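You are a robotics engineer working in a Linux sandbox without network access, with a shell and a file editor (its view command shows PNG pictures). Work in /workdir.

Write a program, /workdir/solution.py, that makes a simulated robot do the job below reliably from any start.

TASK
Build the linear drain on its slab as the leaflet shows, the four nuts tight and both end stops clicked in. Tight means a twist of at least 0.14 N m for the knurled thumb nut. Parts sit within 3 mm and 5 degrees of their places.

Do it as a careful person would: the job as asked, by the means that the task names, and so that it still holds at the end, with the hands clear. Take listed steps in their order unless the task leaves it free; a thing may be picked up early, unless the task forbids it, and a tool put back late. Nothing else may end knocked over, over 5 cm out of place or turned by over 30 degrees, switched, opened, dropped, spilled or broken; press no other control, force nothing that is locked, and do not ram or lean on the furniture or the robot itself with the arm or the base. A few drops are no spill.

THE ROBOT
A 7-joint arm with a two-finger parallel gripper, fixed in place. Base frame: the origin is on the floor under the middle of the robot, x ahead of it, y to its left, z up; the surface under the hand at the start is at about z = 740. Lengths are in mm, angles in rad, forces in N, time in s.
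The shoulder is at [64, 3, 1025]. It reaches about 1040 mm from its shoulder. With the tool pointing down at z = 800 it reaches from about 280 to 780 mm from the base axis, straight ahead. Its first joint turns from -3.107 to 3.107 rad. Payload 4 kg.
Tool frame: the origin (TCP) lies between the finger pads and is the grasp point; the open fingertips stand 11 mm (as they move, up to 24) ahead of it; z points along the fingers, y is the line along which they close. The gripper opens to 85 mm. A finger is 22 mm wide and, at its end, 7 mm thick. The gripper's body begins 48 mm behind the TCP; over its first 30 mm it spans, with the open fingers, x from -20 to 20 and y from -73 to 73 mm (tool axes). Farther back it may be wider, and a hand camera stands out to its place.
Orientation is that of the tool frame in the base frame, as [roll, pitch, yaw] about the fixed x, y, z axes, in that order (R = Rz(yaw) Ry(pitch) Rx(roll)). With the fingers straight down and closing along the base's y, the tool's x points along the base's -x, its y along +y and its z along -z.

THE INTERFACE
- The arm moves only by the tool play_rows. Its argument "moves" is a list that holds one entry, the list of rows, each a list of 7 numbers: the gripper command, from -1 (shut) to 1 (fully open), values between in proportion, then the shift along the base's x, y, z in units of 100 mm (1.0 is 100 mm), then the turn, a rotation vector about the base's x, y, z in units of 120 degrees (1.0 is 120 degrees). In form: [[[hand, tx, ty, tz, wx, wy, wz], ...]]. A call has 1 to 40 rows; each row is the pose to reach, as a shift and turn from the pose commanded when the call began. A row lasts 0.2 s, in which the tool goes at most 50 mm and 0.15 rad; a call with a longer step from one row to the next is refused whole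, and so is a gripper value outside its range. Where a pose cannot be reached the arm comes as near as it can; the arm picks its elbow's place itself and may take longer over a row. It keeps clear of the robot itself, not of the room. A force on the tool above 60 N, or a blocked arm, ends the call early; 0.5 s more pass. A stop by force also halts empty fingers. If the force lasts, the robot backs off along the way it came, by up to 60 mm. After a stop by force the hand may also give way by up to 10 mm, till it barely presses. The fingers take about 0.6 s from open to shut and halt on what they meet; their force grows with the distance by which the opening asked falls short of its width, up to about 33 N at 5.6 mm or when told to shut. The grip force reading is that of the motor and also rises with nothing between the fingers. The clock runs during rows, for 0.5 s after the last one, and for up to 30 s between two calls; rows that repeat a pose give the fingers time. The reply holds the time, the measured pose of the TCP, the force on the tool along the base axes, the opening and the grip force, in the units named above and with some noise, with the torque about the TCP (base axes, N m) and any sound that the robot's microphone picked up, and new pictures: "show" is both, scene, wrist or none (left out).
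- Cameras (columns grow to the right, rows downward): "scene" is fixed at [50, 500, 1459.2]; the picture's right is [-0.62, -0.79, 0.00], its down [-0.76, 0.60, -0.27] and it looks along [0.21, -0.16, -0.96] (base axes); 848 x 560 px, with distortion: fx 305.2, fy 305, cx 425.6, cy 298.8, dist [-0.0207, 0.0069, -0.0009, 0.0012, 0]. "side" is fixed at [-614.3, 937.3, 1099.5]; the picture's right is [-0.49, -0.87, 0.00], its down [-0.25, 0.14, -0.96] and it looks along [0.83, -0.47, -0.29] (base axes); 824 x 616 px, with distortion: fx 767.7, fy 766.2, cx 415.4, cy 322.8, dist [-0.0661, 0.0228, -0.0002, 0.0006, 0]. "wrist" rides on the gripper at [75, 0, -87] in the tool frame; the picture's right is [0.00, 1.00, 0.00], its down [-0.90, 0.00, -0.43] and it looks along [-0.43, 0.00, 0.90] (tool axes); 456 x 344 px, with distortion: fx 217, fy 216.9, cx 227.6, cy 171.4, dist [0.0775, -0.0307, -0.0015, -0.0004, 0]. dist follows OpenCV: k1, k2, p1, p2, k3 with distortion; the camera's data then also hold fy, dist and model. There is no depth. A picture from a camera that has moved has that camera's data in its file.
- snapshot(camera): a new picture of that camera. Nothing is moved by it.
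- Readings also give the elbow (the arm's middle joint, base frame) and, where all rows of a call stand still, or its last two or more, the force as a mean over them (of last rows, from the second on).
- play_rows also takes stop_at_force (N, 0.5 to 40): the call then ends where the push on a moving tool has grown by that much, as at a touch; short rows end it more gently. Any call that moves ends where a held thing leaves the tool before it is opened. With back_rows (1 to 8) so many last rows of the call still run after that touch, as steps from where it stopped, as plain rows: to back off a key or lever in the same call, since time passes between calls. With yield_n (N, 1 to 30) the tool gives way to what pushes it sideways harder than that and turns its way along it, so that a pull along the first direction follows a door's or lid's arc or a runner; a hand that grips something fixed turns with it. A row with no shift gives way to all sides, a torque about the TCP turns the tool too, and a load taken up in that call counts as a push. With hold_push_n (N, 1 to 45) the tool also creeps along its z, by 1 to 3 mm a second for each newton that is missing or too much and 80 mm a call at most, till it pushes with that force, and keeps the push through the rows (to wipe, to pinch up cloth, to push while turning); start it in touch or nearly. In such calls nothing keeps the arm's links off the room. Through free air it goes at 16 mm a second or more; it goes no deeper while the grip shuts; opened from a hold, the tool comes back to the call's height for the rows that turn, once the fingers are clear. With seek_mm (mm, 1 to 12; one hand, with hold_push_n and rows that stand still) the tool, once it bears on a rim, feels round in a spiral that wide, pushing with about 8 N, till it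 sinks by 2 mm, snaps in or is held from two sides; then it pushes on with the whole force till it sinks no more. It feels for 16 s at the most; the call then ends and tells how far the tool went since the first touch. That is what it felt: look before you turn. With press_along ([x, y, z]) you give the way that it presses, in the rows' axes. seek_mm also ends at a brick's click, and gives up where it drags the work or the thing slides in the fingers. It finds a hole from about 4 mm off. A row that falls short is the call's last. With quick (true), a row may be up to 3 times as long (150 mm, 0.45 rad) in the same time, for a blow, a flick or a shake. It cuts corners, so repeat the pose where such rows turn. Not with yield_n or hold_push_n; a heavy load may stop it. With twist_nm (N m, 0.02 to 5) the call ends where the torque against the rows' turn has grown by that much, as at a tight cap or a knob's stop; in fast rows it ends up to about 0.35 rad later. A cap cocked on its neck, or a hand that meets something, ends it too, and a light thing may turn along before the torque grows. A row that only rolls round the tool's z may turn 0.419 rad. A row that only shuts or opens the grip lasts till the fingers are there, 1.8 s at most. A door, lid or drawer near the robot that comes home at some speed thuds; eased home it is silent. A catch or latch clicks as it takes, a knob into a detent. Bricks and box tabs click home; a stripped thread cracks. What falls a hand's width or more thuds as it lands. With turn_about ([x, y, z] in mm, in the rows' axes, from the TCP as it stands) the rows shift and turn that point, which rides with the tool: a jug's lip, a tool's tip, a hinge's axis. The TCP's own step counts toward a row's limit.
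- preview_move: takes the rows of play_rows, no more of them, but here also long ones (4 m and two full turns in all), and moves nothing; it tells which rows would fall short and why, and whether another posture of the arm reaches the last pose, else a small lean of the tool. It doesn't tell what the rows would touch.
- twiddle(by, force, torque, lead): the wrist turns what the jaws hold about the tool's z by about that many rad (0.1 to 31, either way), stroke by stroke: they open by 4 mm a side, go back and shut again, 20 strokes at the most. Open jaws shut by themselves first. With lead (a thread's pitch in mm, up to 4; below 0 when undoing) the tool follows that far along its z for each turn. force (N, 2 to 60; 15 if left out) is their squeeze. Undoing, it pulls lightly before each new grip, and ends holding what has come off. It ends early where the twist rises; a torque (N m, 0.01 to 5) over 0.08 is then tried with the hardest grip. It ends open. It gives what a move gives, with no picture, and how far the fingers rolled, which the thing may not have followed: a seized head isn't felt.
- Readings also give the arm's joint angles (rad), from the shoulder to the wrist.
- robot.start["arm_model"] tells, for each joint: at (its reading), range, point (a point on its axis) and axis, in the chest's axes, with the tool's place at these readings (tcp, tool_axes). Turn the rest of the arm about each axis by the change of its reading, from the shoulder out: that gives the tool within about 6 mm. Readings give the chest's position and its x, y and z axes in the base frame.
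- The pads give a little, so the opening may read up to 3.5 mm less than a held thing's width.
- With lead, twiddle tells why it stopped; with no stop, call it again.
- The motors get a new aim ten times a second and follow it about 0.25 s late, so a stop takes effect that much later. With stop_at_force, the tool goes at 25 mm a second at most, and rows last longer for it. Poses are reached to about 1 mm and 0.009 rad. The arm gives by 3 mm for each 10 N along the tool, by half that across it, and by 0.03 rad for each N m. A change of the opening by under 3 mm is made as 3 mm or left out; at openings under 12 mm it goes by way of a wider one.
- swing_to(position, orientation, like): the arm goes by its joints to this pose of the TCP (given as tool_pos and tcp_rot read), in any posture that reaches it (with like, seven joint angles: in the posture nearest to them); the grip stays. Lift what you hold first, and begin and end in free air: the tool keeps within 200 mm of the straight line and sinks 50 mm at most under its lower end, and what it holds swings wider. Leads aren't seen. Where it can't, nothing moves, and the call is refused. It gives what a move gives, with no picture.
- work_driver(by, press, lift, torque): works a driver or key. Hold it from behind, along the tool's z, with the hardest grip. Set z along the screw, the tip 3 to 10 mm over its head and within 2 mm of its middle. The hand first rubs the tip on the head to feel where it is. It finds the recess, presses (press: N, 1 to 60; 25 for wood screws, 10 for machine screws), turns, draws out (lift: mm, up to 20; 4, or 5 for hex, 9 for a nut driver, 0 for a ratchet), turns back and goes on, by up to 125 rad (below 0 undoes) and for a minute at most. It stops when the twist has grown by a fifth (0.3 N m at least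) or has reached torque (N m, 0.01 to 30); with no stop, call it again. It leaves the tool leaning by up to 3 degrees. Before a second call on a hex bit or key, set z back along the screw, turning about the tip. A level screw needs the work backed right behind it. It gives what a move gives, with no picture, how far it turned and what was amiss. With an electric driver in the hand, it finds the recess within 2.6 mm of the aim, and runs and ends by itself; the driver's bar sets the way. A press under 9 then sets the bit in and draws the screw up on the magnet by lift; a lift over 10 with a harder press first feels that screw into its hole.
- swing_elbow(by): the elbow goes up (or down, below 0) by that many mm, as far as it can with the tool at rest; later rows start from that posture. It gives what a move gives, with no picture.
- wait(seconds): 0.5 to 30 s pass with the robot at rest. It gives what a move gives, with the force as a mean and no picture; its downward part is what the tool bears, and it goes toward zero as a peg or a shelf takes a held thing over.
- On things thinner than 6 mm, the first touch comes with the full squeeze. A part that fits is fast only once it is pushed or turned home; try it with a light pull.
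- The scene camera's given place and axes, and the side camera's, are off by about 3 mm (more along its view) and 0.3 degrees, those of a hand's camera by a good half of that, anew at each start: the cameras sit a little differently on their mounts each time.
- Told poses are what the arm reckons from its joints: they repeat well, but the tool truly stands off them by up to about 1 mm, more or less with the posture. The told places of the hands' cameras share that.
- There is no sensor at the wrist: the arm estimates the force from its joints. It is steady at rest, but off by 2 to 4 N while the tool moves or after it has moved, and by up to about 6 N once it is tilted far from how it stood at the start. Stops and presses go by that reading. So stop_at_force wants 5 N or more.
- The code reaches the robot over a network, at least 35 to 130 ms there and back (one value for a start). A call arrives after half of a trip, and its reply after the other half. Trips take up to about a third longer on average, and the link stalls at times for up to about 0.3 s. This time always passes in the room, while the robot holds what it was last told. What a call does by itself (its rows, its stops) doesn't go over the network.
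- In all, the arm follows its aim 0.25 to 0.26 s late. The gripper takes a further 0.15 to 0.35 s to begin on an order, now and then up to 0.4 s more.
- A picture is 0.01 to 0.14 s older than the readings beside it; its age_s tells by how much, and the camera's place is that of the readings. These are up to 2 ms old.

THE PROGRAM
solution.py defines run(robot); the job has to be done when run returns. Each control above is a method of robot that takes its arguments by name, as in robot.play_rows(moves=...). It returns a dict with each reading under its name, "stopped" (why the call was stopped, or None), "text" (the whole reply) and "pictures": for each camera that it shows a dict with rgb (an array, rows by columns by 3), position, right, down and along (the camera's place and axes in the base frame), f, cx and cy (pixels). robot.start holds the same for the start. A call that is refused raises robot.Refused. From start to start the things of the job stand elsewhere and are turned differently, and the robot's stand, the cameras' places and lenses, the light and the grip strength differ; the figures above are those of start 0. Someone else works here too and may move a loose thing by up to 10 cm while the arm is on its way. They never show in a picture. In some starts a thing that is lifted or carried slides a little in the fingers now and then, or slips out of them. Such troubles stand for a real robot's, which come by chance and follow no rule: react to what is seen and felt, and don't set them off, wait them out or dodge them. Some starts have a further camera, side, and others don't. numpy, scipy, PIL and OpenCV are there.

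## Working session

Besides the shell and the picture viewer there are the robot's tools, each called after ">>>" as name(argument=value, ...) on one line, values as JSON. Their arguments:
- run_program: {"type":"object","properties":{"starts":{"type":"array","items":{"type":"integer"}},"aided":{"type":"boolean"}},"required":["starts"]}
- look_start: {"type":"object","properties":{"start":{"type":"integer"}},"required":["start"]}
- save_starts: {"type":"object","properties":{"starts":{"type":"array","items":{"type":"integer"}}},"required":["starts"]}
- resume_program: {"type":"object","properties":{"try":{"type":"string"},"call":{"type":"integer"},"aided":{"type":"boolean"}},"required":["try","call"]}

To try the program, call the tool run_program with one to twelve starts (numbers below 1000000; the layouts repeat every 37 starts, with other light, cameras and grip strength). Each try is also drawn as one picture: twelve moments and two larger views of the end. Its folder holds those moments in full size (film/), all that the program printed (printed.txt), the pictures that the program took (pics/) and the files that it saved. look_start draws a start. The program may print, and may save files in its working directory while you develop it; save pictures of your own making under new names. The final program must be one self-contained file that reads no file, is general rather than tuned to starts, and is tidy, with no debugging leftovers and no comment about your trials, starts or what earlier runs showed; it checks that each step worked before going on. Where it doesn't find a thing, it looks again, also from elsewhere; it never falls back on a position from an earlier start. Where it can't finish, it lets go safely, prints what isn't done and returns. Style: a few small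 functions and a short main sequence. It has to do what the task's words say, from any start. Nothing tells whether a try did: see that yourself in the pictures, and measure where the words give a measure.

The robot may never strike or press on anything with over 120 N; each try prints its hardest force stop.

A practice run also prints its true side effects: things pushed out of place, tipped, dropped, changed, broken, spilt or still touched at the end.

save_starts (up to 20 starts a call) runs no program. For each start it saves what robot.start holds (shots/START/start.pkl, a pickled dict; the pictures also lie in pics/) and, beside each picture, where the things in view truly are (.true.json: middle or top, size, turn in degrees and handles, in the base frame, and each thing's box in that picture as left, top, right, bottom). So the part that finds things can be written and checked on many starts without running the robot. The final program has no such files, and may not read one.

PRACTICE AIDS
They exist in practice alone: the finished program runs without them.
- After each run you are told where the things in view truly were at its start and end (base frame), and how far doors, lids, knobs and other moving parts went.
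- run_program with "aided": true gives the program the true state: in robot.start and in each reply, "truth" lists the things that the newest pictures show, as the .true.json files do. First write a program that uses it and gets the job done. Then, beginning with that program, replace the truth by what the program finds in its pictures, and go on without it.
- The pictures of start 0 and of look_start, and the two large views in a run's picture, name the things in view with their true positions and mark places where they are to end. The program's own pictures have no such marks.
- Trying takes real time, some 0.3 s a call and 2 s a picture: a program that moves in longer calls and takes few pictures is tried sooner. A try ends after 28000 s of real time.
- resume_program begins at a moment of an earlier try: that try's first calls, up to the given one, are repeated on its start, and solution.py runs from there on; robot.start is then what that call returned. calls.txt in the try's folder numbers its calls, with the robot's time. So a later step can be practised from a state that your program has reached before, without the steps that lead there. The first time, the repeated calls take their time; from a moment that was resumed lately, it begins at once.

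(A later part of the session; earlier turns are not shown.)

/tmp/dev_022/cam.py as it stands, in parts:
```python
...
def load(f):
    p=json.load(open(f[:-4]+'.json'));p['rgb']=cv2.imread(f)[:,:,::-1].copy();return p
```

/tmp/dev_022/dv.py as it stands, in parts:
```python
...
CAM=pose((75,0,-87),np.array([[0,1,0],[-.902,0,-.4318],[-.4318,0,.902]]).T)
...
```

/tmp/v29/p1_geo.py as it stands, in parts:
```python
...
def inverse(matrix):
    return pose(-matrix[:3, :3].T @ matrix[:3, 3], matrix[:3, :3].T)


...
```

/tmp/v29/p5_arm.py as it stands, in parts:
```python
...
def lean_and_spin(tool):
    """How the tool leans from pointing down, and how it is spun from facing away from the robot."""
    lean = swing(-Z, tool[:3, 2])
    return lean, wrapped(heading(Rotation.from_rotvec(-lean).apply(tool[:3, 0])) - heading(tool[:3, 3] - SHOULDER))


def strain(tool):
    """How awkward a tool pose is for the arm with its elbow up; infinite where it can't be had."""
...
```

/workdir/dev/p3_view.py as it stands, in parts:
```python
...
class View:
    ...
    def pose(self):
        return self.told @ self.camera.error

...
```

>>> run_program(starts=[140,153,154,155,156,157,158,159,160,161,162,163])

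```text
start 140: the program ran to its end; ended at 2037 s after 588 calls; force stops 0; side effects: none; picture: runs/030_start140/film.png
truly, at the start (base frame, mm): outlet seal middle [541.0, 251.0, 763.0], turned -45.0 degrees; height sleeve middle [388.0, 203.0, 748.0], turned 73.0 degrees; height sleeve middle [693.0, 181.0, 768.0], turned -62.0 degrees; height sleeve middle [534.0, 98.0, 768.0], turned -45.0 degrees; height sleeve middle [578.0, 30.0, 768.0], turned 49.0 degrees; drain channel middle [172.0, 693.0, 776.0], turned 48.0 degrees; support bridge middle [667.0, 244.0, 766.0], turned 42.0 degrees; support bridge middle [827.0, 241.0, 748.0], turned 90.0 degrees; odour trap middle [594.0, 198.0, 765.0], turned -45.0 degrees; hair sieve middle [695.0, 92.0, 757.0], turned -148.0 degrees; tile carrier middle [238.0, 593.0, 756.0], turned 45.0 degrees; stone strip middle [647.0, 357.0, 758.0], turned 45.0 degrees; stone strip middle [700.0, 304.0, 758.0], turned 45.0 degrees; stone strip middle [753.0, 251.0, 758.0], turned 45.0 degrees; knurled thumb nut middle [489.0, 211.0, 766.0], turned -45.0 degrees; knurled thumb nut middle [528.0, 172.0, 766.0], turned -45.0 degrees
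truly, at the end (base frame, mm): outlet seal middle [396.0, 451.0, 779.0], turned -17.0 degrees; height sleeve middle [296.0, 473.0, 776.0], turned -157.0 degrees; height sleeve middle [496.0, 431.0, 776.0], turned -28.0 degrees; height sleeve middle [376.0, 552.0, 776.0], turned -17.0 degrees; height sleeve middle [415.0, 352.0, 776.0], turned 89.0 degrees; drain channel middle [396.0, 452.0, 795.0], turned 135.0 degrees; support bridge middle [446.0, 403.0, 809.0], turned 135.0 degrees; support bridge middle [347.0, 502.0, 809.0], turned 135.0 degrees; odour trap middle [396.0, 452.0, 790.0], turned -28.0 degrees; hair sieve middle [396.0, 452.0, 803.0], turned 29.0 degrees; tile carrier middle [398.0, 452.0, 823.0], turned 135.0 degrees; stone strip middle [342.0, 509.0, 829.0], turned 135.0 degrees; stone strip middle [398.0, 452.0, 829.0], turned 135.0 degrees; stone strip middle [455.0, 394.0, 829.0], turned 134.0 degrees; knurled thumb nut middle [415.0, 351.0, 809.0], turned -48.0 degrees; knurled thumb nut middle [496.0, 431.0, 809.0], turned -51.0 degrees
Trying again, as the bridge is not in the fingers.
The drain is built.

start 153: the program ran to its end; ended at 1925 s after 541 calls; force stops 0; side effects: none; picture: runs/030_start153/film.png
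truly, at the start (base frame, mm): outlet seal middle [470.0, 322.0, 763.0], turned -45.0 degrees; height sleeve middle [328.0, 274.0, 748.0], turned -120.0 degrees; height sleeve middle [414.0, 202.0, 768.0], turned -34.0 degrees; height sleeve middle [702.0, 241.0, 748.0], turned 49.0 degrees; height sleeve middle [520.0, 117.0, 768.0], turned -115.0 degrees; drain channel middle [59.0, 760.0, 779.0], turned 47.0 degrees; support bridge middle [622.0, 177.0, 748.0], turned -32.0 degrees; support bridge middle [632.0, 259.0, 766.0], turned -45.0 degrees; odour trap middle [414.0, 159.0, 759.0], turned -44.0 degrees; hair sieve middle [576.0, 216.0, 767.0], turned -45.0 degrees; tile carrier middle [147.0, 677.0, 756.0], turned 47.0 degrees; stone strip middle [576.0, 428.0, 758.0], turned 45.0 degrees; stone strip middle [629.0, 375.0, 758.0], turned 45.0 degrees; stone strip middle [682.0, 322.0, 758.0], turned 45.0 degrees; knurled thumb nut middle [418.0, 282.0, 766.0], turned -45.0 degrees; knurled thumb nut middle [458.0, 243.0, 766.0], turned -45.0 degrees
truly, at the end (base frame, mm): outlet seal middle [324.0, 522.0, 779.0], turned -23.0 degrees; height sleeve middle [225.0, 541.0, 776.0], turned 120.0 degrees; height sleeve middle [345.0, 422.0, 776.0], turned -32.0 degrees; height sleeve middle [306.0, 622.0, 776.0], turned 120.0 degrees; height sleeve middle [426.0, 502.0, 776.0], turned -73.0 degrees; drain channel middle [325.0, 521.0, 795.0], turned 135.0 degrees; support bridge middle [276.0, 571.0, 809.0], turned 135.0 degrees; support bridge middle [375.0, 472.0, 809.0], turned -45.0 degrees; odour trap middle [325.0, 521.0, 790.0], turned -85.0 degrees; hair sieve middle [325.0, 520.0, 803.0], turned -4.0 degrees; tile carrier middle [325.0, 522.0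, 823.0], turned 135.0 degrees; stone strip middle [269.0, 578.0, 829.0], turned 135.0 degrees; stone strip middle [382.0, 465.0, 829.0], turned 135.0 degrees; stone strip middle [326.0, 521.0, 829.0], turned 135.0 degrees; knurled thumb nut middle [225.0, 542.0, 809.0], turned -44.0 degrees; knurled thumb nut middle [305.0, 622.0, 809.0], turned -23.0 degrees
The drain is built.

start 154: the program ran to its end; ended at 1861 s after 530 calls; force stops 0; side effects: none; picture: runs/030_start154/film.png
truly, at the start (base frame, mm): outlet seal middle [576.0, 286.0, 763.0], turned -45.0 degrees; height sleeve middle [517.0, 177.0, 768.0], turned -164.0 degrees; height sleeve middle [521.0, 117.0, 748.0], turned -47.0 degrees; height sleeve middle [595.0, 385.0, 748.0], turned 46.0 degrees; height sleeve middle [680.0, 109.0, 756.0], turned 126.0 degrees; drain channel middle [224.0, 753.0, 777.0], turned -136.0 degrees; support bridge middle [699.0, 263.0, 766.0], turned -45.0 degrees; support bridge middle [738.0, 223.0, 766.0], turned -45.0 degrees; odour trap middle [629.0, 233.0, 765.0], turned -45.0 degrees; hair sieve middle [682.0, 180.0, 767.0], turned -45.0 degrees; tile carrier middle [251.0, 634.0, 756.0], turned 44.0 degrees; stone strip middle [682.0, 392.0, 758.0], turned 45.0 degrees; stone strip middle [735.0, 339.0, 758.0], turned 45.0 degrees; stone strip middle [788.0, 286.0, 758.0], turned 45.0 degrees; knurled thumb nut middle [524.0, 247.0, 766.0], turned -45.0 degrees; knurled thumb nut middle [564.0, 207.0, 766.0], turned -45.0 degrees
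truly, at the end (base frame, mm): outlet seal middle [431.0, 488.0, 779.0], turned -17.0 degrees; height sleeve middle [532.0, 467.0, 776.0], turned -146.0 degrees; height sleeve middle [412.0, 587.0, 776.0], turned 28.0 degrees; height sleeve middle [332.0, 508.0, 776.0], turned 75.0 degrees; height sleeve middle [452.0, 387.0, 776.0], turned 156.0 degrees; drain channel middle [431.0, 487.0, 795.0], turned -45.0 degrees; support bridge middle [382.0, 537.0, 809.0], turned -45.0 degrees; support bridge middle [481.0, 437.0, 809.0], turned -45.0 degrees; odour trap middle [431.0, 487.0, 790.0], turned -24.0 degrees; hair sieve middle [431.0, 486.0, 803.0], turned 2.0 degrees; tile carrier middle [432.0, 487.0, 823.0], turned 134.0 degrees; stone strip middle [431.0, 487.0, 829.0], turned 134.0 degrees; stone strip middle [375.0, 545.0, 829.0], turned 135.0 degrees; stone strip middle [489.0, 428.0, 829.0], turned 135.0 degrees; knurled thumb nut middle [451.0, 387.0, 809.0], turned -48.0 degrees; knurled thumb nut middle [532.0, 468.0, 809.0], turned -43.0 degrees
The drain is built.

start 155: the program ran to its end; ended at 1894 s after 565 calls; force stops 0; side effects: none; picture: runs/030_start155/film.png
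truly, at the start (base frame, mm): outlet seal middle [523.0, 267.0, 763.0], turned 140.0 degrees; height sleeve middle [436.0, 197.0, 768.0], turned -71.0 degrees; height sleeve middle [431.0, 124.0, 748.0], turned 136.0 degrees; height sleeve middle [519.0, 100.0, 768.0], turned -18.0 degrees; height sleeve middle [590.0, 47.0, 768.0], turned -169.0 degrees; drain channel middle [127.0, 676.0, 779.0], turned 45.0 degrees; support bridge middle [663.0, 228.0, 766.0], turned -45.0 degrees; support bridge middle [703.0, 188.0, 766.0], turned -45.0 degrees; odour trap middle [594.0, 198.0, 765.0], turned -45.0 degrees; hair sieve middle [689.0, 86.0, 757.0], turned -141.0 degrees; tile carrier middle [212.0, 591.0, 756.0], turned 45.0 degrees; stone strip middle [647.0, 357.0, 758.0], turned 45.0 degrees; stone strip middle [700.0, 304.0, 758.0], turned 45.0 degrees; stone strip middle [783.0, 219.0, 757.0], turned -43.0 degrees; knurled thumb nut middle [474.0, 225.0, 763.0], turned -14.0 degrees; knurled thumb nut middle [528.0, 172.0, 766.0], turned -45.0 degrees
truly, at the end (base frame, mm): outlet seal middle [396.0, 452.0, 779.0], turned 171.0 degrees; height sleeve middle [496.0, 433.0, 776.0], turned -54.0 degrees; height sleeve middle [296.0, 473.0, 776.0], turned -71.0 degrees; height sleeve middle [375.0, 553.0, 776.0], turned 27.0 degrees; height sleeve middle [416.0, 352.0, 776.0], turned -123.0 degrees; drain channel middle [396.0, 452.0, 795.0], turned 135.0 degrees; support bridge middle [663.0, 228.0, 766.0], turned -45.0 degrees; support bridge middle [703.0, 188.0, 766.0], turned -45.0 degrees; odour trap middle [396.0, 452.0, 790.0], turned -17.0 degrees; hair sieve middle [689.0, 86.0, 757.0], turned -141.0 degrees; tile carrier middle [212.0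, 591.0, 756.0], turned 45.0 degrees; stone strip middle [647.0, 357.0, 758.0], turned 45.0 degrees; stone strip middle [700.0, 304.0, 758.0], turned 45.0 degrees; stone strip middle [784.0, 219.0, 757.0], turned -43.0 degrees; knurled thumb nut middle [376.0, 552.0, 809.0], turned -69.0 degrees; knurled thumb nut middle [416.0, 352.0, 809.0], turned -47.0 degrees
Trying again, as the fingers did not get round the end stop.
Trying again, as the fingers did not get round the end stop.
Trying again, as the fingers did not get round the end stop.
Trying again, as the fingers did not get round the end stop.
Trying again, as the fingers did not get round the end stop.
Trying again, as the fingers did not get round the sieve.
Trying again, as the fingers did not get round the sieve.
Trying again, as the fingers did not get round the sieve.
Trying again, as the fingers did not get round the sieve.
Trying again, as the fingers did not get round the sieve.
Trying again, as the fingers did not get round the sieve.
Trying again, as the fingers did not get round the sieve.
Trying again, as the fingers did not get round the sieve.
Trying again, as the fingers did not get round the sieve.
Stopped, as the fingers did not get round the sieve. Not done: sieve, bridge, bridge, carrier, strip, strip, strip.

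start 156: the program ran to its end; ended at 1754 s after 466 calls; force stops 0; side effects: none; picture: runs/030_start156/film.png
truly, at the start (base frame, mm): outlet seal middle [435.0, 286.0, 763.0], turned -45.0 degrees; height sleeve middle [476.0, 103.0, 768.0], turned -34.0 degrees; height sleeve middle [388.0, 173.0, 768.0], turned -45.0 degrees; height sleeve middle [599.0, 374.0, 768.0], turned -43.0 degrees; height sleeve middle [512.0, 82.0, 756.0], turned -162.0 degrees; drain channel middle [41.0, 740.0, 779.0], turned 46.0 degrees; support bridge middle [557.0, 263.0, 766.0], turned -45.0 degrees; support bridge middle [597.0, 223.0, 766.0], turned -45.0 degrees; odour trap middle [488.0, 233.0, 765.0], turned -45.0 degrees; hair sieve middle [541.0, 180.0, 767.0], turned -45.0 degrees; tile carrier middle [127.0, 657.0, 756.0], turned 46.0 degrees; stone strip middle [541.0, 392.0, 758.0], turned 45.0 degrees; stone strip middle [583.0, 330.0, 758.0], turned 134.0 degrees; stone strip middle [647.0, 286.0, 758.0], turned 45.0 degrees; knurled thumb nut middle [383.0, 247.0, 766.0], turned -45.0 degrees; knurled thumb nut middle [422.0, 207.0, 766.0], turned -45.0 degrees
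truly, at the end (base frame, mm): outlet seal middle [289.0, 488.0, 779.0], turned -25.0 degrees; height sleeve middle [310.0, 387.0, 776.0], turned 17.0 degrees; height sleeve middle [270.0, 588.0, 776.0], turned 1.0 degrees; height sleeve middle [390.0, 468.0, 776.0], turned -16.0 degrees; height sleeve middle [190.0, 508.0, 776.0], turned -107.0 degrees; drain channel middle [289.0, 489.0, 795.0], turned 135.0 degrees; support bridge middle [339.0, 439.0, 809.0], turned -45.0 degrees; support bridge middle [240.0, 539.0, 809.0], turned -45.0 degrees; odour trap middle [290.0, 489.0, 790.0], turned -24.0 degrees; hair sieve middle [290.0, 489.0, 803.0], turned -9.0 degrees; tile carrier middle [290.0, 490.0, 823.0], turned 135.0 degrees; stone strip middle [232.0, 547.0, 829.0], turned 135.0 degrees; stone strip middle [291.0, 489.0, 829.0], turned -45.0 degrees; stone strip middle [347.0, 433.0, 829.0], turned 135.0 degrees; knurled thumb nut middle [189.0, 508.0, 809.0], turned -40.0 degrees; knurled thumb nut middle [270.0, 588.0, 809.0], turned -30.0 degrees
The drain is built.

start 157: the program ran to its end; ended at 1967 s after 559 calls; force stops 0; side effects: none; picture: runs/030_start157/film.png
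truly, at the start (base frame, mm): outlet seal middle [422.0, 350.0, 763.0], turned -43.0 degrees; height sleeve middle [317.0, 339.0, 748.0], turned -133.0 degrees; height sleeve middle [645.0, 273.0, 748.0], turned 47.0 degrees; height sleeve middle [409.0, 213.0, 768.0], turned 133.0 degrees; height sleeve middle [581.0, 207.0, 748.0], turned -128.0 degrees; drain channel middle [27.0, 797.0, 779.0], turned 44.0 degrees; support bridge middle [454.0, 155.0, 766.0], turned 154.0 degrees; support bridge middle [586.0, 293.0, 766.0], turned -43.0 degrees; odour trap middle [477.0, 299.0, 765.0], turned -43.0 degrees; hair sieve middle [532.0, 248.0, 767.0], turned -43.0 degrees; tile carrier middle [110.0, 710.0, 756.0], turned 44.0 degrees; stone strip middle [524.0, 460.0, 758.0], turned 47.0 degrees; stone strip middle [579.0, 409.0, 758.0], turned 47.0 degrees; stone strip middle [634.0, 357.0, 758.0], turned 47.0 degrees; knurled thumb nut middle [371.0, 309.0, 766.0], turned -43.0 degrees; knurled thumb nut middle [412.0, 270.0, 766.0], turned -43.0 degrees
truly, at the end (base frame, mm): outlet seal middle [289.0, 559.0, 779.0], turned -11.0 degrees; height sleeve middle [270.0, 659.0, 776.0], turned -121.0 degrees; height sleeve middle [190.0, 579.0, 776.0], turned 112.0 degrees; height sleeve middle [390.0, 539.0, 776.0], turned 167.0 degrees; height sleeve middle [310.0, 459.0, 776.0], turned 5.0 degrees; drain channel middle [290.0, 560.0, 795.0], turned 135.0 degrees; support bridge middle [339.0, 511.0, 809.0], turned 135.0 degrees; support bridge middle [240.0, 610.0, 809.0], turned -45.0 degrees; odour trap middle [290.0, 560.0, 790.0], turned -37.0 degrees; hair sieve middle [290.0, 559.0, 803.0], turned -18.0 degrees; tile carrier middle [291.0, 560.0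, 823.0], turned 135.0 degrees; stone strip middle [293.0, 559.0, 829.0], turned 135.0 degrees; stone strip middle [234.0, 617.0, 829.0], turned 135.0 degrees; stone strip middle [349.0, 502.0, 829.0], turned 136.0 degrees; knurled thumb nut middle [189.0, 578.0, 809.0], turned -32.0 degrees; knurled thumb nut middle [310.0, 458.0, 809.0], turned -46.0 degrees
Trying again, as the sleeve is not in the fingers.
The drain is built.

start 158: the program ran to its end; ended at 1958 s after 574 calls; force stops 0; side effects: none; picture: runs/030_start158/film.png
truly, at the start (base frame, mm): outlet seal middle [435.0, 286.0, 763.0], turned -45.0 degrees; height sleeve middle [341.0, 153.0, 748.0], turned 118.0 degrees; height sleeve middle [321.0, 272.0, 748.0], turned 49.0 degrees; height sleeve middle [297.0, 228.0, 748.0], turned 63.0 degrees; height sleeve middle [657.0, 201.0, 748.0], turned 48.0 degrees; drain channel middle [47.0, 732.0, 779.0], turned 45.0 degrees; support bridge middle [557.0, 263.0, 766.0], turned -45.0 degrees; support bridge middle [597.0, 223.0, 766.0], turned -45.0 degrees; odour trap middle [488.0, 233.0, 765.0], turned -45.0 degrees; hair sieve middle [565.0, 163.0, 767.0], turned 71.0 degrees; tile carrier middle [132.0, 648.0, 756.0], turned 45.0 degrees; stone strip middle [541.0, 392.0, 758.0], turned 45.0 degrees; stone strip middle [594.0, 339.0, 758.0], turned 45.0 degrees; stone strip middle [647.0, 286.0, 758.0], turned 45.0 degrees; knurled thumb nut middle [383.0, 247.0, 766.0], turned -45.0 degrees; knurled thumb nut middle [422.0, 207.0, 766.0], turned -45.0 degrees
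truly, at the end (base frame, mm): outlet seal middle [290.0, 488.0, 779.0], turned -21.0 degrees; height sleeve middle [270.0, 588.0, 776.0], turned -105.0 degrees; height sleeve middle [390.0, 467.0, 776.0], turned -166.0 degrees; height sleeve middle [310.0, 388.0, 776.0], turned -76.0 degrees; height sleeve middle [190.0, 508.0, 776.0], turned 73.0 degrees; drain channel middle [290.0, 488.0, 795.0], turned 135.0 degrees; support bridge middle [241.0, 538.0, 809.0], turned -45.0 degrees; support bridge middle [340.0, 439.0, 809.0], turned -45.0 degrees; odour trap middle [290.0, 488.0, 790.0], turned -27.0 degrees; hair sieve middle [290.0, 488.0, 803.0], turned 114.0 degrees; tile carrier middle [290.0, 489.0, 823.0], turned 135.0 degrees; stone strip middle [233.0, 547.0, 829.0], turned 135.0 degrees; stone strip middle [347.0, 432.0, 829.0], turned 135.0 degrees; stone strip middle [289.0, 489.0, 829.0], turned 135.0 degrees; knurled thumb nut middle [390.0, 468.0, 809.0], turned -53.0 degrees; knurled thumb nut middle [310.0, 387.0, 809.0], turned -36.0 degrees
Trying again, as the bridge has moved.
The drain is built.

start 159: the program ran to its end; ended at 1690 s after 468 calls; force stops 0; side effects: none; picture: runs/030_start159/film.png
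truly, at the start (base frame, mm): outlet seal middle [506.0, 357.0, 763.0], turned -45.0 degrees; height sleeve middle [419.0, 284.0, 768.0], turned -45.0 degrees; height sleeve middle [459.0, 244.0, 768.0], turned -45.0 degrees; height sleeve middle [508.0, 170.0, 768.0], turned 168.0 degrees; height sleeve middle [554.0, 124.0, 756.0], turned -11.0 degrees; drain channel middle [99.0, 806.0, 779.0], turned 45.0 degrees; support bridge middle [628.0, 334.0, 766.0], turned -45.0 degrees; support bridge middle [686.0, 277.0, 766.0], turned 137.0 degrees; odour trap middle [559.0, 304.0, 765.0], turned -45.0 degrees; hair sieve middle [612.0, 251.0, 767.0], turned -45.0 degrees; tile carrier middle [184.0, 721.0, 756.0], turned 45.0 degrees; stone strip middle [593.0, 468.0, 758.0], turned 119.0 degrees; stone strip middle [665.0, 410.0, 758.0], turned 45.0 degrees; stone strip middle [718.0, 357.0, 758.0], turned 45.0 degrees; knurled thumb nut middle [453.0, 317.0, 766.0], turned -45.0 degrees; knurled thumb nut middle [493.0, 278.0, 766.0], turned -45.0 degrees
truly, at the end (base frame, mm): outlet seal middle [360.0, 559.0, 779.0], turned -22.0 degrees; height sleeve middle [461.0, 539.0, 776.0], turned -30.0 degrees; height sleeve middle [380.0, 459.0, 776.0], turned -14.0 degrees; height sleeve middle [341.0, 659.0, 776.0], turned -143.0 degrees; height sleeve middle [261.0, 579.0, 776.0], turned 61.0 degrees; drain channel middle [361.0, 559.0, 795.0], turned 135.0 degrees; support bridge middle [311.0, 609.0, 809.0], turned -45.0 degrees; support bridge middle [410.0, 510.0, 809.0], turned 135.0 degrees; odour trap middle [361.0, 560.0, 790.0], turned -34.0 degrees; hair sieve middle [360.0, 559.0, 803.0], turned -11.0 degrees; tile carrier middle [361.0,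 560.0, 823.0], turned 135.0 degrees; stone strip middle [418.0, 503.0, 829.0], turned 135.0 degrees; stone strip middle [360.0, 560.0, 829.0], turned 135.0 degrees; stone strip middle [303.0, 617.0, 829.0], turned 135.0 degrees; knurled thumb nut middle [341.0, 659.0, 809.0], turned -43.0 degrees; knurled thumb nut middle [260.0, 578.0, 809.0], turned -21.0 degrees
The drain is built.

start 160: the program ran to its end; ended at 2187 s after 672 calls; force stops 0; side effects: none; picture: runs/030_start160/film.png
truly, at the start (base frame, mm): outlet seal middle [435.0, 357.0, 763.0], turned -45.0 degrees; height sleeve middle [324.0, 339.0, 748.0], turned 32.0 degrees; height sleeve middle [452.0, 454.0, 748.0], turned 48.0 degrees; height sleeve middle [521.0, 248.0, 768.0], turned 136.0 degrees; height sleeve middle [344.0, 362.0, 748.0], turned 88.0 degrees; drain channel middle [29.0, 787.0, 779.0], turned 45.0 degrees; support bridge middle [639.0, 250.0, 748.0], turned 118.0 degrees; support bridge middle [567.0, 317.0, 766.0], turned -75.0 degrees; odour trap middle [488.0, 304.0, 765.0], turned -45.0 degrees; hair sieve middle [505.0, 194.0, 767.0], turned -152.0 degrees; tile carrier middle [114.0, 702.0, 756.0], turned 45.0 degrees; stone strip middle [525.0, 467.0, 758.0], turned 152.0 degrees; stone strip middle [594.0, 410.0, 758.0], turned 45.0 degrees; stone strip middle [647.0, 357.0, 758.0], turned 45.0 degrees; knurled thumb nut middle [383.0, 317.0, 766.0], turned -45.0 degrees; knurled thumb nut middle [422.0, 278.0, 766.0], turned -45.0 degrees
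truly, at the end (base frame, mm): outlet seal middle [289.0, 559.0, 779.0], turned -15.0 degrees; height sleeve middle [270.0, 659.0, 776.0], turned -50.0 degrees; height sleeve middle [310.0, 459.0, 776.0], turned 67.0 degrees; height sleeve middle [390.0, 538.0, 776.0], turned 159.0 degrees; height sleeve middle [190.0, 579.0, 776.0], turned -23.0 degrees; drain channel middle [289.0, 559.0, 795.0], turned 135.0 degrees; support bridge middle [240.0, 609.0, 809.0], turned -45.0 degrees; support bridge middle [338.0, 510.0, 809.0], turned -45.0 degrees; odour trap middle [289.0, 559.0, 790.0], turned -30.0 degrees; hair sieve middle [289.0, 558.0, 803.0], turned -106.0 degrees; tile carrier middle [290.0, 559.0, 823.0], turned 135.0 degrees; stone strip middle [348.0, 501.0, 829.0], turned -45.0 degrees; stone strip middle [290.0, 559.0, 829.0], turned 135.0 degrees; stone strip middle [232.0, 616.0, 829.0], turned 135.0 degrees; knurled thumb nut middle [310.0, 458.0, 809.0], turned -43.0 degrees; knurled thumb nut middle [390.0, 539.0, 809.0], turned -54.0 degrees
Trying again, as the sleeve is not in the fingers.
Trying again, as the carrier does not go into its seat.
Trying again, as the strip is not in the fingers.
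The drain is built.

start 161: the program ran to its end; ended at 1813 s after 496 calls; force stops 0; side effects: none; picture: runs/030_start161/film.png
truly, at the start (base frame, mm): outlet seal middle [432.0, 339.0, 763.0], turned -44.0 degrees; height sleeve middle [493.0, 495.0, 748.0], turned 47.0 degrees; height sleeve middle [394.0, 203.0, 768.0], turned 87.0 degrees; height sleeve middle [428.0, 186.0, 768.0], turned -44.0 degrees; height sleeve middle [480.0, 147.0, 768.0], turned 103.0 degrees; drain channel middle [42.0, 804.0, 779.0], turned 48.0 degrees; support bridge middle [555.0, 318.0, 766.0], turned -44.0 degrees; support bridge middle [610.0, 258.0, 766.0], turned -58.0 degrees; odour trap middle [486.0, 287.0, 765.0], turned -44.0 degrees; hair sieve middle [540.0, 235.0, 767.0], turned -44.0 degrees; tile carrier middle [130.0, 723.0, 756.0], turned 48.0 degrees; stone strip middle [536.0, 447.0, 758.0], turned 46.0 degrees; stone strip middle [590.0, 395.0, 758.0], turned 46.0 degrees; stone strip middle [644.0, 343.0, 758.0], turned 46.0 degrees; knurled thumb nut middle [378.0, 307.0, 763.0], turned -92.0 degrees; knurled thumb nut middle [421.0, 260.0, 766.0], turned -44.0 degrees
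truly, at the end (base frame, mm): outlet seal middle [290.0, 559.0, 779.0], turned -14.0 degrees; height sleeve middle [189.0, 579.0, 776.0], turned -28.0 degrees; height sleeve middle [269.0, 659.0, 776.0], turned 129.0 degrees; height sleeve middle [390.0, 539.0, 776.0], turned 2.0 degrees; height sleeve middle [309.0, 458.0, 776.0], turned 147.0 degrees; drain channel middle [290.0, 559.0, 795.0], turned 135.0 degrees; support bridge middle [241.0, 610.0, 809.0], turned -45.0 degrees; support bridge middle [340.0, 510.0, 809.0], turned -45.0 degrees; odour trap middle [290.0, 559.0, 790.0], turned -33.0 degrees; hair sieve middle [290.0, 558.0, 803.0], turned -11.0 degrees; tile carrier middle [291.0, 560.0, 823.0], turned 135.0 degrees; stone strip middle [291.0, 561.0, 829.0], turned 135.0 degrees; stone strip middle [233.0, 617.0, 829.0], turned 135.0 degrees; stone strip middle [348.0, 503.0, 829.0], turned 135.0 degrees; knurled thumb nut middle [189.0, 578.0, 809.0], turned -51.0 degrees; knurled thumb nut middle [270.0, 659.0, 809.0], turned -36.0 degrees
The drain is built.

start 162: the program ran to its end; ended at 1947 s after 553 calls; force stops 0; side effects: none; picture: runs/030_start162/film.png
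truly, at the start (base frame, mm): outlet seal middle [541.0, 251.0, 763.0], turned -45.0 degrees; height sleeve middle [441.0, 200.0, 768.0], turned 130.0 degrees; height sleeve middle [508.0, 122.0, 768.0], turned -13.0 degrees; height sleeve middle [748.0, 152.0, 748.0], turned 45.0 degrees; height sleeve middle [662.0, 257.0, 768.0], turned 45.0 degrees; drain channel middle [123.0, 685.0, 779.0], turned 45.0 degrees; support bridge middle [616.0, 93.0, 766.0], turned 85.0 degrees; support bridge middle [703.0, 188.0, 766.0], turned -45.0 degrees; odour trap middle [553.0, 51.0, 765.0], turned -80.0 degrees; hair sieve middle [647.0, 145.0, 767.0], turned -45.0 degrees; tile carrier middle [208.0, 601.0, 756.0], turned 45.0 degrees; stone strip middle [617.0, 358.0, 758.0], turned 130.0 degrees; stone strip middle [700.0, 304.0, 758.0], turned 45.0 degrees; stone strip middle [782.0, 215.0, 757.0], turned 144.0 degrees; knurled thumb nut middle [489.0, 211.0, 766.0], turned -45.0 degrees; knurled thumb nut middle [528.0, 172.0, 766.0], turned -45.0 degrees
truly, at the end (base frame, mm): outlet seal middle [396.0, 453.0, 779.0], turned -22.0 degrees; height sleeve middle [416.0, 352.0, 776.0], turned 144.0 degrees; height sleeve middle [496.0, 433.0, 776.0], turned 12.0 degrees; height sleeve middle [296.0, 473.0, 776.0], turned -4.0 degrees; height sleeve middle [376.0, 553.0, 776.0], turned 104.0 degrees; drain channel middle [397.0, 453.0, 795.0], turned 135.0 degrees; support bridge middle [347.0, 503.0, 809.0], turned 135.0 degrees; support bridge middle [447.0, 403.0, 809.0], turned -45.0 degrees; odour trap middle [397.0, 452.0, 790.0], turned -39.0 degrees; hair sieve middle [398.0, 452.0, 803.0], turned 0.0 degrees; tile carrier middle [397.0, 454.0,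 823.0], turned 134.0 degrees; stone strip middle [339.0, 512.0, 829.0], turned -46.0 degrees; stone strip middle [453.0, 396.0, 829.0], turned 134.0 degrees; stone strip middle [396.0, 454.0, 829.0], turned -46.0 degrees; knurled thumb nut middle [376.0, 553.0, 809.0], turned -33.0 degrees; knurled thumb nut middle [415.0, 352.0, 809.0], turned -50.0 degrees
Trying again, as the strip is not in the fingers.
The drain is built.

start 163: the program ran to its end; ended at 1818 s after 496 calls; force stops 0; side effects: none; picture: runs/030_start163/film.png
truly, at the start (base frame, mm): outlet seal middle [470.0, 251.0, 763.0], turned -45.0 degrees; height sleeve middle [384.0, 177.0, 768.0], turned -45.0 degrees; height sleeve middle [424.0, 138.0, 768.0], turned -45.0 degrees; height sleeve middle [554.0, 139.0, 768.0], turned 124.0 degrees; height sleeve middle [507.0, 11.0, 756.0], turned -32.0 degrees; drain channel middle [46.0, 678.0, 779.0], turned 45.0 degrees; support bridge middle [593.0, 228.0, 766.0], turned -45.0 degrees; support bridge middle [342.0, 220.0, 748.0], turned -100.0 degrees; odour trap middle [523.0, 198.0, 765.0], turned -45.0 degrees; hair sieve middle [622.0, 176.0, 767.0], turned 116.0 degrees; tile carrier middle [131.0, 594.0, 756.0], turned 45.0 degrees; stone strip middle [576.0, 357.0, 758.0], turned 45.0 degrees; stone strip middle [629.0, 304.0, 758.0], turned 45.0 degrees; stone strip middle [696.0, 204.0, 757.0], turned -63.0 degrees; knurled thumb nut middle [418.0, 211.0, 766.0], turned -45.0 degrees; knurled thumb nut middle [457.0, 172.0, 766.0], turned -45.0 degrees
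truly, at the end (base frame, mm): outlet seal middle [325.0, 453.0, 779.0], turned -20.0 degrees; height sleeve middle [426.0, 433.0, 776.0], turned -32.0 degrees; height sleeve middle [346.0, 353.0, 776.0], turned -28.0 degrees; height sleeve middle [305.0, 553.0, 776.0], turned 167.0 degrees; height sleeve middle [225.0, 473.0, 776.0], turned 44.0 degrees; drain channel middle [326.0, 454.0, 795.0], turned 135.0 degrees; support bridge middle [375.0, 405.0, 809.0], turned -45.0 degrees; support bridge middle [276.0, 503.0, 809.0], turned -45.0 degrees; odour trap middle [325.0, 454.0, 790.0], turned -15.0 degrees; hair sieve middle [324.0, 453.0, 803.0], turned 158.0 degrees; tile carrier middle [326.0, 454.0, 823.0], turned 135.0 degrees; stone strip middle [268.0, 512.0, 829.0], turned 135.0 degrees; stone strip middle [384.0, 397.0, 829.0], turned 135.0 degrees; stone strip middle [326.0, 455.0, 829.0], turned 135.0 degrees; knurled thumb nut middle [345.0, 352.0, 809.0], turned -50.0 degrees; knurled thumb nut middle [426.0, 433.0, 809.0], turned -51.0 degrees
The drain is built.
```

View /workdir/runs/030_start155/film.png

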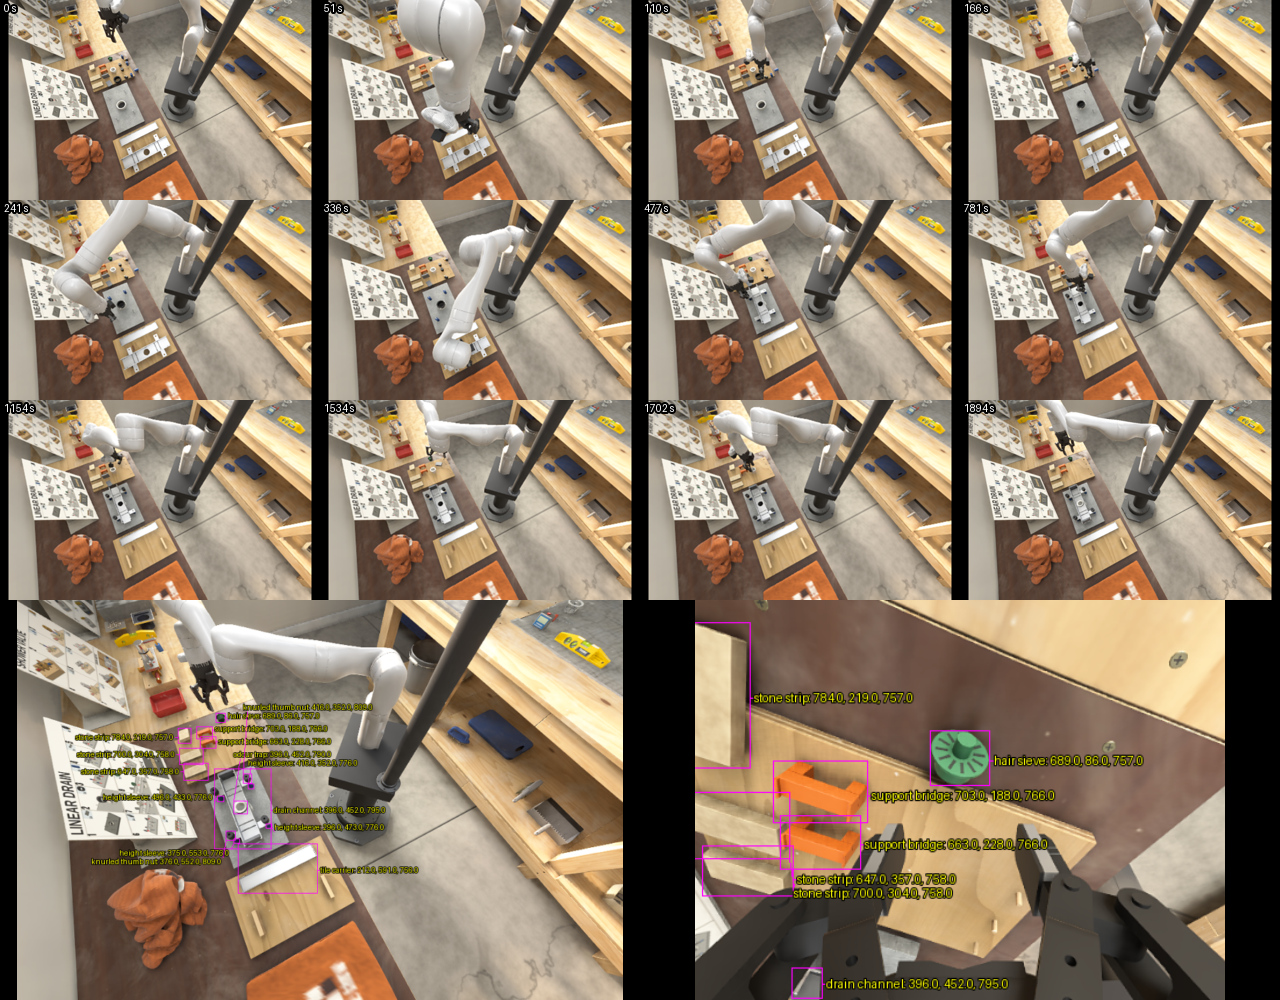

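```bash
cd /workdir; cp solution.py /tmp/final_030.py; mkdir -p /tmp/v30 && cp dev/p*.py /tmp/v30/; cat dev/p5_arm.py; ls runs/030_start155
```

```text
from p4_find import *


# ---------------------------------------------------------------- the arm and the room around it

SHOULDER = np.array([60, 0, 1025.0])
UPPER_ARM, FOREARM, WRIST, STRETCHED = 421, 314, 309.5, 733
LENS, SIGHT = np.array([75, 0, -87.0]), unit(np.array([-0.22, 0, 0.97]))
OPEN, ROW_UNITS = 85, np.repeat([100, np.radians(120)], 3)


class Mishap(Exception):
    """A step went wrong, and may be tried again after a new look."""


def pointing_down(yaw, tilt=0):
    """Tool axes with x toward yaw, and the fingers tilted that way."""
    return turn(Z, yaw) @ turn(X, 180) @ turn(Y, tilt)


def lean_and_spin(tool):
    """How the tool leans from pointing down, and how it is spun from facing away from the robot."""
    lean = swing(-Z, tool[:3, 2])
    return lean, wrapped(heading(Rotation.from_rotvec(-lean).apply(tool[:3, 0])) - heading(tool[:3, 3] - SHOULDER))


def strain(tool):
    """How awkward a tool pose is for the arm with its elbow up; infinite where it can't be had."""
    reach = tool[:3, 3] - WRIST * tool[:3, 2] - SHOULDER
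    stretch, way, left = np.linalg.norm(reach), unit(reach), unit(np.cross(Z, reach))
    if not 255 < stretch < STRETCHED:
        return np.inf
    along = (stretch ** 2 + UPPER_ARM ** 2 - FOREARM ** 2) / (2 * stretch)
    forearm = unit(reach - along * way - np.sqrt(UPPER_ARM ** 2 - along ** 2) * np.cross(way, left))
    hinge, bend = unit(np.cross(forearm, tool[:3, 2])), angle(forearm, tool[:3, 2])
    twist = abs(signed_angle(left, hinge, forearm))
    roll = max(abs(signed_angle(-hinge, tool[:3, 1], tool[:3, 2])), abs(lean_and_spin(tool)[1]))
    if bend > 110 or twist > 115 or roll > 152:
        return np.inf
    excess = np.array([300 - stretch, stretch - 685, 22 - bend, bend - 95, twist - 70, roll - 105])
    return excess.clip(0) @ (1 / 45, 1 / 30, 1 / 15, 1 / 15, 1 / 40, 1 / 40) + roll / 600


def within_reach(tool):
    """The tool pose, drawn in toward the robot if the arm is too short for it."""
    reach = tool[:3, 3] - WRIST * tool[:3, 2] - SHOULDER
    excess = np.linalg.norm(reach[:2]) - np.sqrt(max(STRETCHED ** 2 - reach[2] ** 2, 0))
    return shifted(tool, -unit(reach * (1, 1, 0)) * max(excess, 0))


def way_between(start, goal):
    """Poses from start to goal that never spin the tool through the stop of the wrist."""
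    (lean, spin), (last_lean, last_spin) = lean_and_spin(start), lean_and_spin(goal)
    shift = goal[:3, 3] - start[:3, 3]
    degrees = np.degrees(np.linalg.norm(last_lean - lean)) + abs(last_spin - spin)
    count = 1 + int(max(np.linalg.norm(shift) / 35, degrees / 7))
    poses = []
    for share in np.linspace(0, 1, count + 1):
        place = start[:3, 3] + share * shift
        upright = pointing_down(heading(place - SHOULDER) + spin + share * (last_spin - spin))
        poses.append(pose(place, Rotation.from_rotvec(lean + share * (last_lean - lean)).as_matrix() @ upright))
    return poses


def skin(blocks, spacing):
    """Points all over the surface of some blocks."""
    points = []
    for block in blocks:
        lines = [np.linspace(a, b, 2 + int(abs(b - a) / spacing)) for a, b in block]
        mesh = np.stack(np.meshgrid(*lines, indexing='ij'), -1)
        shell = np.ones(mesh.shape[:3], bool)
        shell[1:-1, 1:-1, 1:-1] = False
        points.append(mesh[shell])
    return np.concatenate(points)


@lru_cache(None)
def hand_points(width, opening, margin):
    """Points on the fingers as they close from opening to width, with a margin around them, and on the rest."""
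    tip, outer = fingertip(width), opening / 2 + margin
    fingers = [((-x, x), (a * width / 2, a * (outer + thick)), (tip - back, tip - front)) for a in SIDES
               for x, thick, back, front in ((8, 7, 2, 0), (11 + margin, 7, 5, 2), (11 + margin, 10, 9, 5),
                                             (11 + margin, 13.5, 40, 9))]
    return skin(fingers, 2.5), skin(finger_blocks(opening)[6:] + BODY_BLOCKS, 11)


class Ground:
    """For each millimetre of the bench, the height of what stands there and how far inside the clear top it is."""

    def __init__(self, middle, heights=None, inset=np.zeros((1500, 1500), np.float32)):
        self.middle, self.inset = middle[:2].round(), inset
        self.heights = np.full(inset.shape, middle[2], np.float32) if heights is None else heights

    def cells(self, points):
        return (np.asarray(points)[..., :2] - self.middle + 750.5).astype(np.int32).clip(0, 1499)

    def __call__(self, points, heights=None):
        cells = self.cells(points)
        return (self.heights if heights is None else heights)[cells[..., 1], cells[..., 0]]

    def under(self, things):
        """This ground with some things on it."""
        quads = [quad for thing in things for quad in apply(thing.pose, thing.shape.quads)]
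        heights = np.zeros_like(self.heights)
        for quad in sorted(quads, key=lambda corners: corners[:, 2].max()):
            cv2.fillConvexPoly(heights, self.cells(quad), float(quad[:, 2].max()))
        return Ground(self.middle, np.maximum(heights, self.heights), self.inset)

    @cached_property
    def widened(self):
        return cv2.dilate(self.heights, cv2.getStructuringElement(cv2.MORPH_ELLIPSE, (15, 15)))

    def clearance(self, tool, fine, coarse):
        """The least height over the ground of points on the tool, the coarse ones with a margin."""
        fine, coarse = apply(tool, fine), apply(tool, coarse)
        return min((fine[:, 2] - self(fine)).min(), (coarse[:, 2] - self(coarse, self.widened)).min() - 4)


class Arm:
    """Moves the tool. aim follows the commanded pose, about which the readings scatter."""

    def __init__(self, robot):
        self.robot, self.camera, self.opening, self.heard = robot, Camera(), OPEN, ''
        self.read(robot.start)

    def read(self, reply, aim=None):
        self.reply, self.width = reply, reply['width']
        self.heard += str(reply.get('heard', ''))
        self.pose = pose(reply['tool_pos'], Rotation.from_euler('xyz', reply['tcp_rot']).as_matrix())
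        self.arrived = aim is not None and not reply['stopped'] and np.all(
            np.abs(difference(aim, self.pose)) < (3, 3, 3, 0.03, 0.03, 0.03))
        self.readings = min(self.readings + 1, 5) if self.arrived else 1
        self.aim = nudged(aim, difference(self.pose, aim) / self.readings) if self.arrived else self.pose
        return self.arrived

    def call(self, name, aim=None, **options):
        try:
            reply = getattr(self.robot, name)(**options)
        except self.robot.Refused as refusal:
            raise Mishap(f'the robot refused a move ({refusal})')
        note_reply(name, reply, options)  # DEV
        if aim is not None and not reply['stopped'] and 'hold_push_n' not in options and np.abs(aim[:3, 3] - reply['tool_pos']).max() > 3: note('short', aim[:3, 3] - reply['tool_pos'])  # DEV
        return self.read(reply, aim)

    def follow(self, poses, **options):
        """Plays one row for each pose, and tells whether the tool got to the last."""
        for first in range(0, len(poses), 40):
            rows = [np.r_[2 * self.opening / OPEN - 1, difference(goal, self.aim) / ROW_UNITS]
                    for goal in poses[first:first + 40]]
            if not self.call('play_rows', poses[first + len(rows) - 1], moves=[np.array(rows).tolist()], **options):
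                return False
        return True

    def line(self, start, goal, step=35):
        change = difference(goal, start)
        count = 1 + int(max(np.linalg.norm(change[:3]) / step, np.linalg.norm(change[3:]) / 0.13))
        return [nudged(start, change * k / count) for k in range(1, count + 1)]

    def move(self, goal, step=35, **options):
        return self.follow(self.line(self.aim, goal, step) + [goal], **options)

    def stay(self, rows, **options):
        return self.follow([self.aim] * rows, **options)

    def grip(self, opening):
        self.opening = float(np.clip(opening, 0, OPEN))
        self.stay(3)

    def swing_to(self, goal):
        """Goes by the joints, into the posture with the elbow up."""
        like = [np.radians(heading(goal[:3, 3] - SHOULDER)), 0.5, 0, 1.5, 0, 1.1, np.radians(lean_and_spin(goal)[1])]
        turns = Rotation.from_matrix(goal[:3, :3]).as_euler('xyz')
        with suppress(Mishap):
            return self.call('swing_to', goal, position=goal[:3, 3].tolist(), orientation=turns.tolist(), like=like)
        return False

    def travel(self, goal, ground, load=np.zeros((0, 3))):
        """Goes up, across and down to the goal, so that the hand and its load stay over everything."""
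        fine, coarse = hand_points(round(self.width), round(max(self.width, self.opening)), 0)
        goal = within_reach(goal)
        points, way = np.r_[fine[::7], coarse, load], way_between(self.aim, goal)
        level = max(step[2, 3] + 6 - ground.clearance(step, points[:1], points) for step in way)
        way = way_between(*(shifted(end, Z * max(0, level - end[2, 3])) for end in (self.aim, goal)))
        corners = [self.aim, *map(within_reach, [way[0], *way, way[-1]]), goal, goal]
        if self.follow([step for a, b in zip(corners, corners[1:]) for step in self.line(a, b, 45)]):
            return True
        return not self.reply['stopped'] and np.linalg.norm(difference(goal, self.pose)) < 25 and self.move(goal, 8)

    def look(self):
        self.stay(1, show='wrist')
        return View(self.reply['pictures']['wrist'], self.pose, self.width, self.camera)


def vantage(target, distance, yaw, tilt):
    """The tool pose whose camera has the target well in sight at a distance."""
    axes = pointing_down(yaw, tilt)
    return pose(target - axes @ (LENS + distance * SIGHT), axes)
calls.txt
film
film.png
pics
printed.txt
solution.py
```

```bash
cd /workdir/runs/030_start155; tail -42 calls.txt | awk '{printf "%s:%.1f ", $1, $2-p; p=$2} END{print ""}'; cd /workdir/dev; python3 - <<'E'
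from dv import *
from p5_arm import *
F=sorted(glob.glob('/workdir/runs/030_start155/pics/*_wrist.png'))
print(len(F))
for f in F[-62:]:
    j=json.load(open(f[:-3]+'json'));T=pose(j['position'],Rotation.from_matrix(np.array([j['right'],j['down'],j['along']]).T).as_matrix())@inverse(CAM)
    print(f[-13:-10],T[:3,3].round(),T[:3,2],round(lean_and_spin(T)[1]),round(strain(T),2),end=' | ' if F.index(f)%2 else '\n')
E
```

```text
524:1829.2 525:1.3 526:0.8 527:3.2 528:0.8 529:4.2 530:0.8 531:0.8 532:1.6 533:1.6 534:0.9 535:1.4 536:0.7 537:3.3 538:0.8 539:4.4 540:0.7 541:0.8 542:1.5 543:1.6 544:1.0 545:1.3 546:0.8 547:3.3 548:0.7 549:4.2 550:0.8 551:0.8 552:1.5 553:1.6 554:1.0 555:1.3 556:0.8 557:3.3 558:0.8 559:4.3 560:0.8 561:0.7 562:1.6 563:1.4 564:0.9 565:0.8 
134
378 [446. 326. 871.] [ 0.17  0.14 -0.97] 0 0.0
384 [525. 288. 826.] [ 0.19  0.11 -0.98] 0 0.0 | 387 [554. 306. 818.] [ 0.08  0.06 -0.99] -44 0.07
392 [362. 410. 948.] [ 0.14  0.18 -0.97] 0 0.0 | 394 [525. 288. 827.] [ 0.19  0.12 -0.98] 0 0.0
396 [569. 316. 800.] [ 0.    0.01 -1.  ] 114 0.42 | 402 [592. 120. 788.] [-0.14 -0.04 -0.99] 2 0.0
407 [537. 107. 826.] [ 0.22  0.05 -0.97] 0 0.0 | 410 [573. 110. 804.] [-0.    0.29 -0.96] -58 0.1
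415 [571. 112. 824.] [-0.    0.29 -0.96] -57 0.1 | 418 [536. 107. 826.] [ 0.22  0.05 -0.97] 0 0.0
421 [573. 109. 804.] [-0.02  0.35 -0.94] -59 0.1 | 426 [570. 112. 838.] [-0.02  0.35 -0.94] -57 0.1
428 [535. 107. 827.] [ 0.22  0.05 -0.97] 0 0.0 | 431 [574. 109. 804.] [-0.02  0.35 -0.94] -58 0.1
436 [572. 112. 824.] [-0.02  0.35 -0.94] -58 0.1 | 438 [535. 108. 827.] [ 0.22  0.05 -0.98] 0 0.0
441 [573. 108. 804.] [-0.02  0.35 -0.94] -59 0.1 | 446 [570. 112. 825.] [-0.02  0.35 -0.94] -58 0.1
448 [536. 107. 826.] [ 0.23  0.05 -0.97] 0 0.0 | 450 [586. 130. 793.] [ 0.13 -0.48 -0.87] 91 0.15
456 [523. 174. 789.] [-0.23  0.84 -0.5 ] 85 1.39 | 462 [468. 170. 837.] [ 0.21  0.09 -0.97] 0 0.06
464 [518. 192. 814.] [ 0.   -0.01 -1.  ] -7 0.01 | 471 [588. 122. 805.] [ 0. -0. -1.] 2 0.0
476 [535. 110. 837.] [ 0.22  0.05 -0.97] 0 0.0 | 478 [588. 122. 814.] [ 0.  0. -1.] 2 0.0
484 [299. 547. 869.] [ 0.  0. -1.] -21 0.04 | 491 [280. 495. 871.] [ 0.09  0.21 -0.97] 0 0.0
497 [541. 179. 834.] [ 0.22  0.08 -0.97] 0 0.0 | 499 [592. 199. 810.] [ 0.  0. -1.] -4 0.01
506 [395. 453. 842.] [ 0. -0. -1.] -8 0.01 | 513 [363. 409. 848.] [ 0.14  0.18 -0.97] 0 0.0
519 [634.  79. 825.] [ 0.22  0.03 -0.97] 0 0.0 | 522 [670.  82. 812.] [-0.03  0.13 -0.99] -35 0.06
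527 [668.  86. 841.] [-0.03  0.13 -0.99] -35 0.06 | 529 [634.  79. 827.] [ 0.23  0.03 -0.97] 0 0.0
532 [671.  81. 813.] [-0.03  0.13 -0.99] -35 0.06 | 537 [669.  84. 841.] [-0.03  0.13 -0.99] -35 0.06
539 [633.  79. 826.] [ 0.23  0.03 -0.97] 0 0.0 | 542 [670.  81. 813.] [-0.03  0.13 -0.99] -35 0.06
547 [669.  84. 839.] [-0.03  0.13 -0.99] -35 0.06 | 549 [633.  79. 827.] [ 0.22  0.03 -0.97] 0 0.0
553 [670.  81. 813.] [-0.03  0.13 -0.99] -35 0.06 | 558 [669.  84. 839.] [-0.03  0.13 -0.99] -35 0.06
560 [633.  79. 827.] [ 0.22  0.03 -0.97] 0 0.0 | 563 [670.  81. 813.] [-0.03  0.13 -0.99] -35 0.06
568 [669.  84. 838.] [-0.03  0.13 -0.99] -35 0.06 | 570 [633.  79. 826.] [ 0.23  0.03 -0.97] 0 0.0
573 [670.  80. 813.] [-0.03  0.13 -0.99] -35 0.06 | 578 [668.  83. 835.] [-0.03  0.13 -0.99] -35 0.06
580 [633.  79. 827.] [ 0.22  0.03 -0.97] 0 0.0 | 583 [670.  79. 812.] [-0.09  0.21 -0.97] -34 0.06
588 [668.  80. 845.] [-0.09  0.21 -0.97] -33 0.06 | 590 [633.  78. 826.] [ 0.22  0.03 -0.97] 0 0.0
593 [670.  79. 812.] [-0.09  0.21 -0.97] -34 0.06 | 598 [669.  82. 834.] [-0.09  0.2  -0.98] -33 0.05
600 [633.  79. 827.] [ 0.22  0.03 -0.97] 0 0.0 | 603 [669.  80. 812.] [-0.09  0.21 -0.97] -34 0.06
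608 [668.  82. 834.] [-0.09  0.21 -0.97] -33 0.06 | 610 [633.  79. 827.] [ 0.23  0.03 -0.97] 0 0.0
614 [669.  80. 813.] [-0.09  0.2  -0.97] -34 0.06 | 
```

```bash
cd /workdir/runs; grep -hE "^ #" 02[1-9]_*/log.txt | grep -vE "held thing left|twiddle|push grew|stop_at_force|seek_mm|hold_push" | sed -E 's/^.*q \[[^]]*\] ?//; s/mean force: \[[^]]*\]//; s/[-0-9.]+/N/g' | sort | uniq -c | sort -rn | head -20 | cut -c1-260; echo; grep -cE "did not get (round|there)" 02[1-9]_*/log.txt | grep -v ":0"
```

```text
  23535  
  11211 
      1 out of reach, approached as far as the arm can: row N (row N: the arm would meet the robot's body; short by N mm and N rad) 
      1 out of reach, approached as far as the arm can: row N (row N: joint N at its end (N is at the shoulder); short by N mm and N rad) 

021_start87/log.txt:1
024_start129/log.txt:1
```

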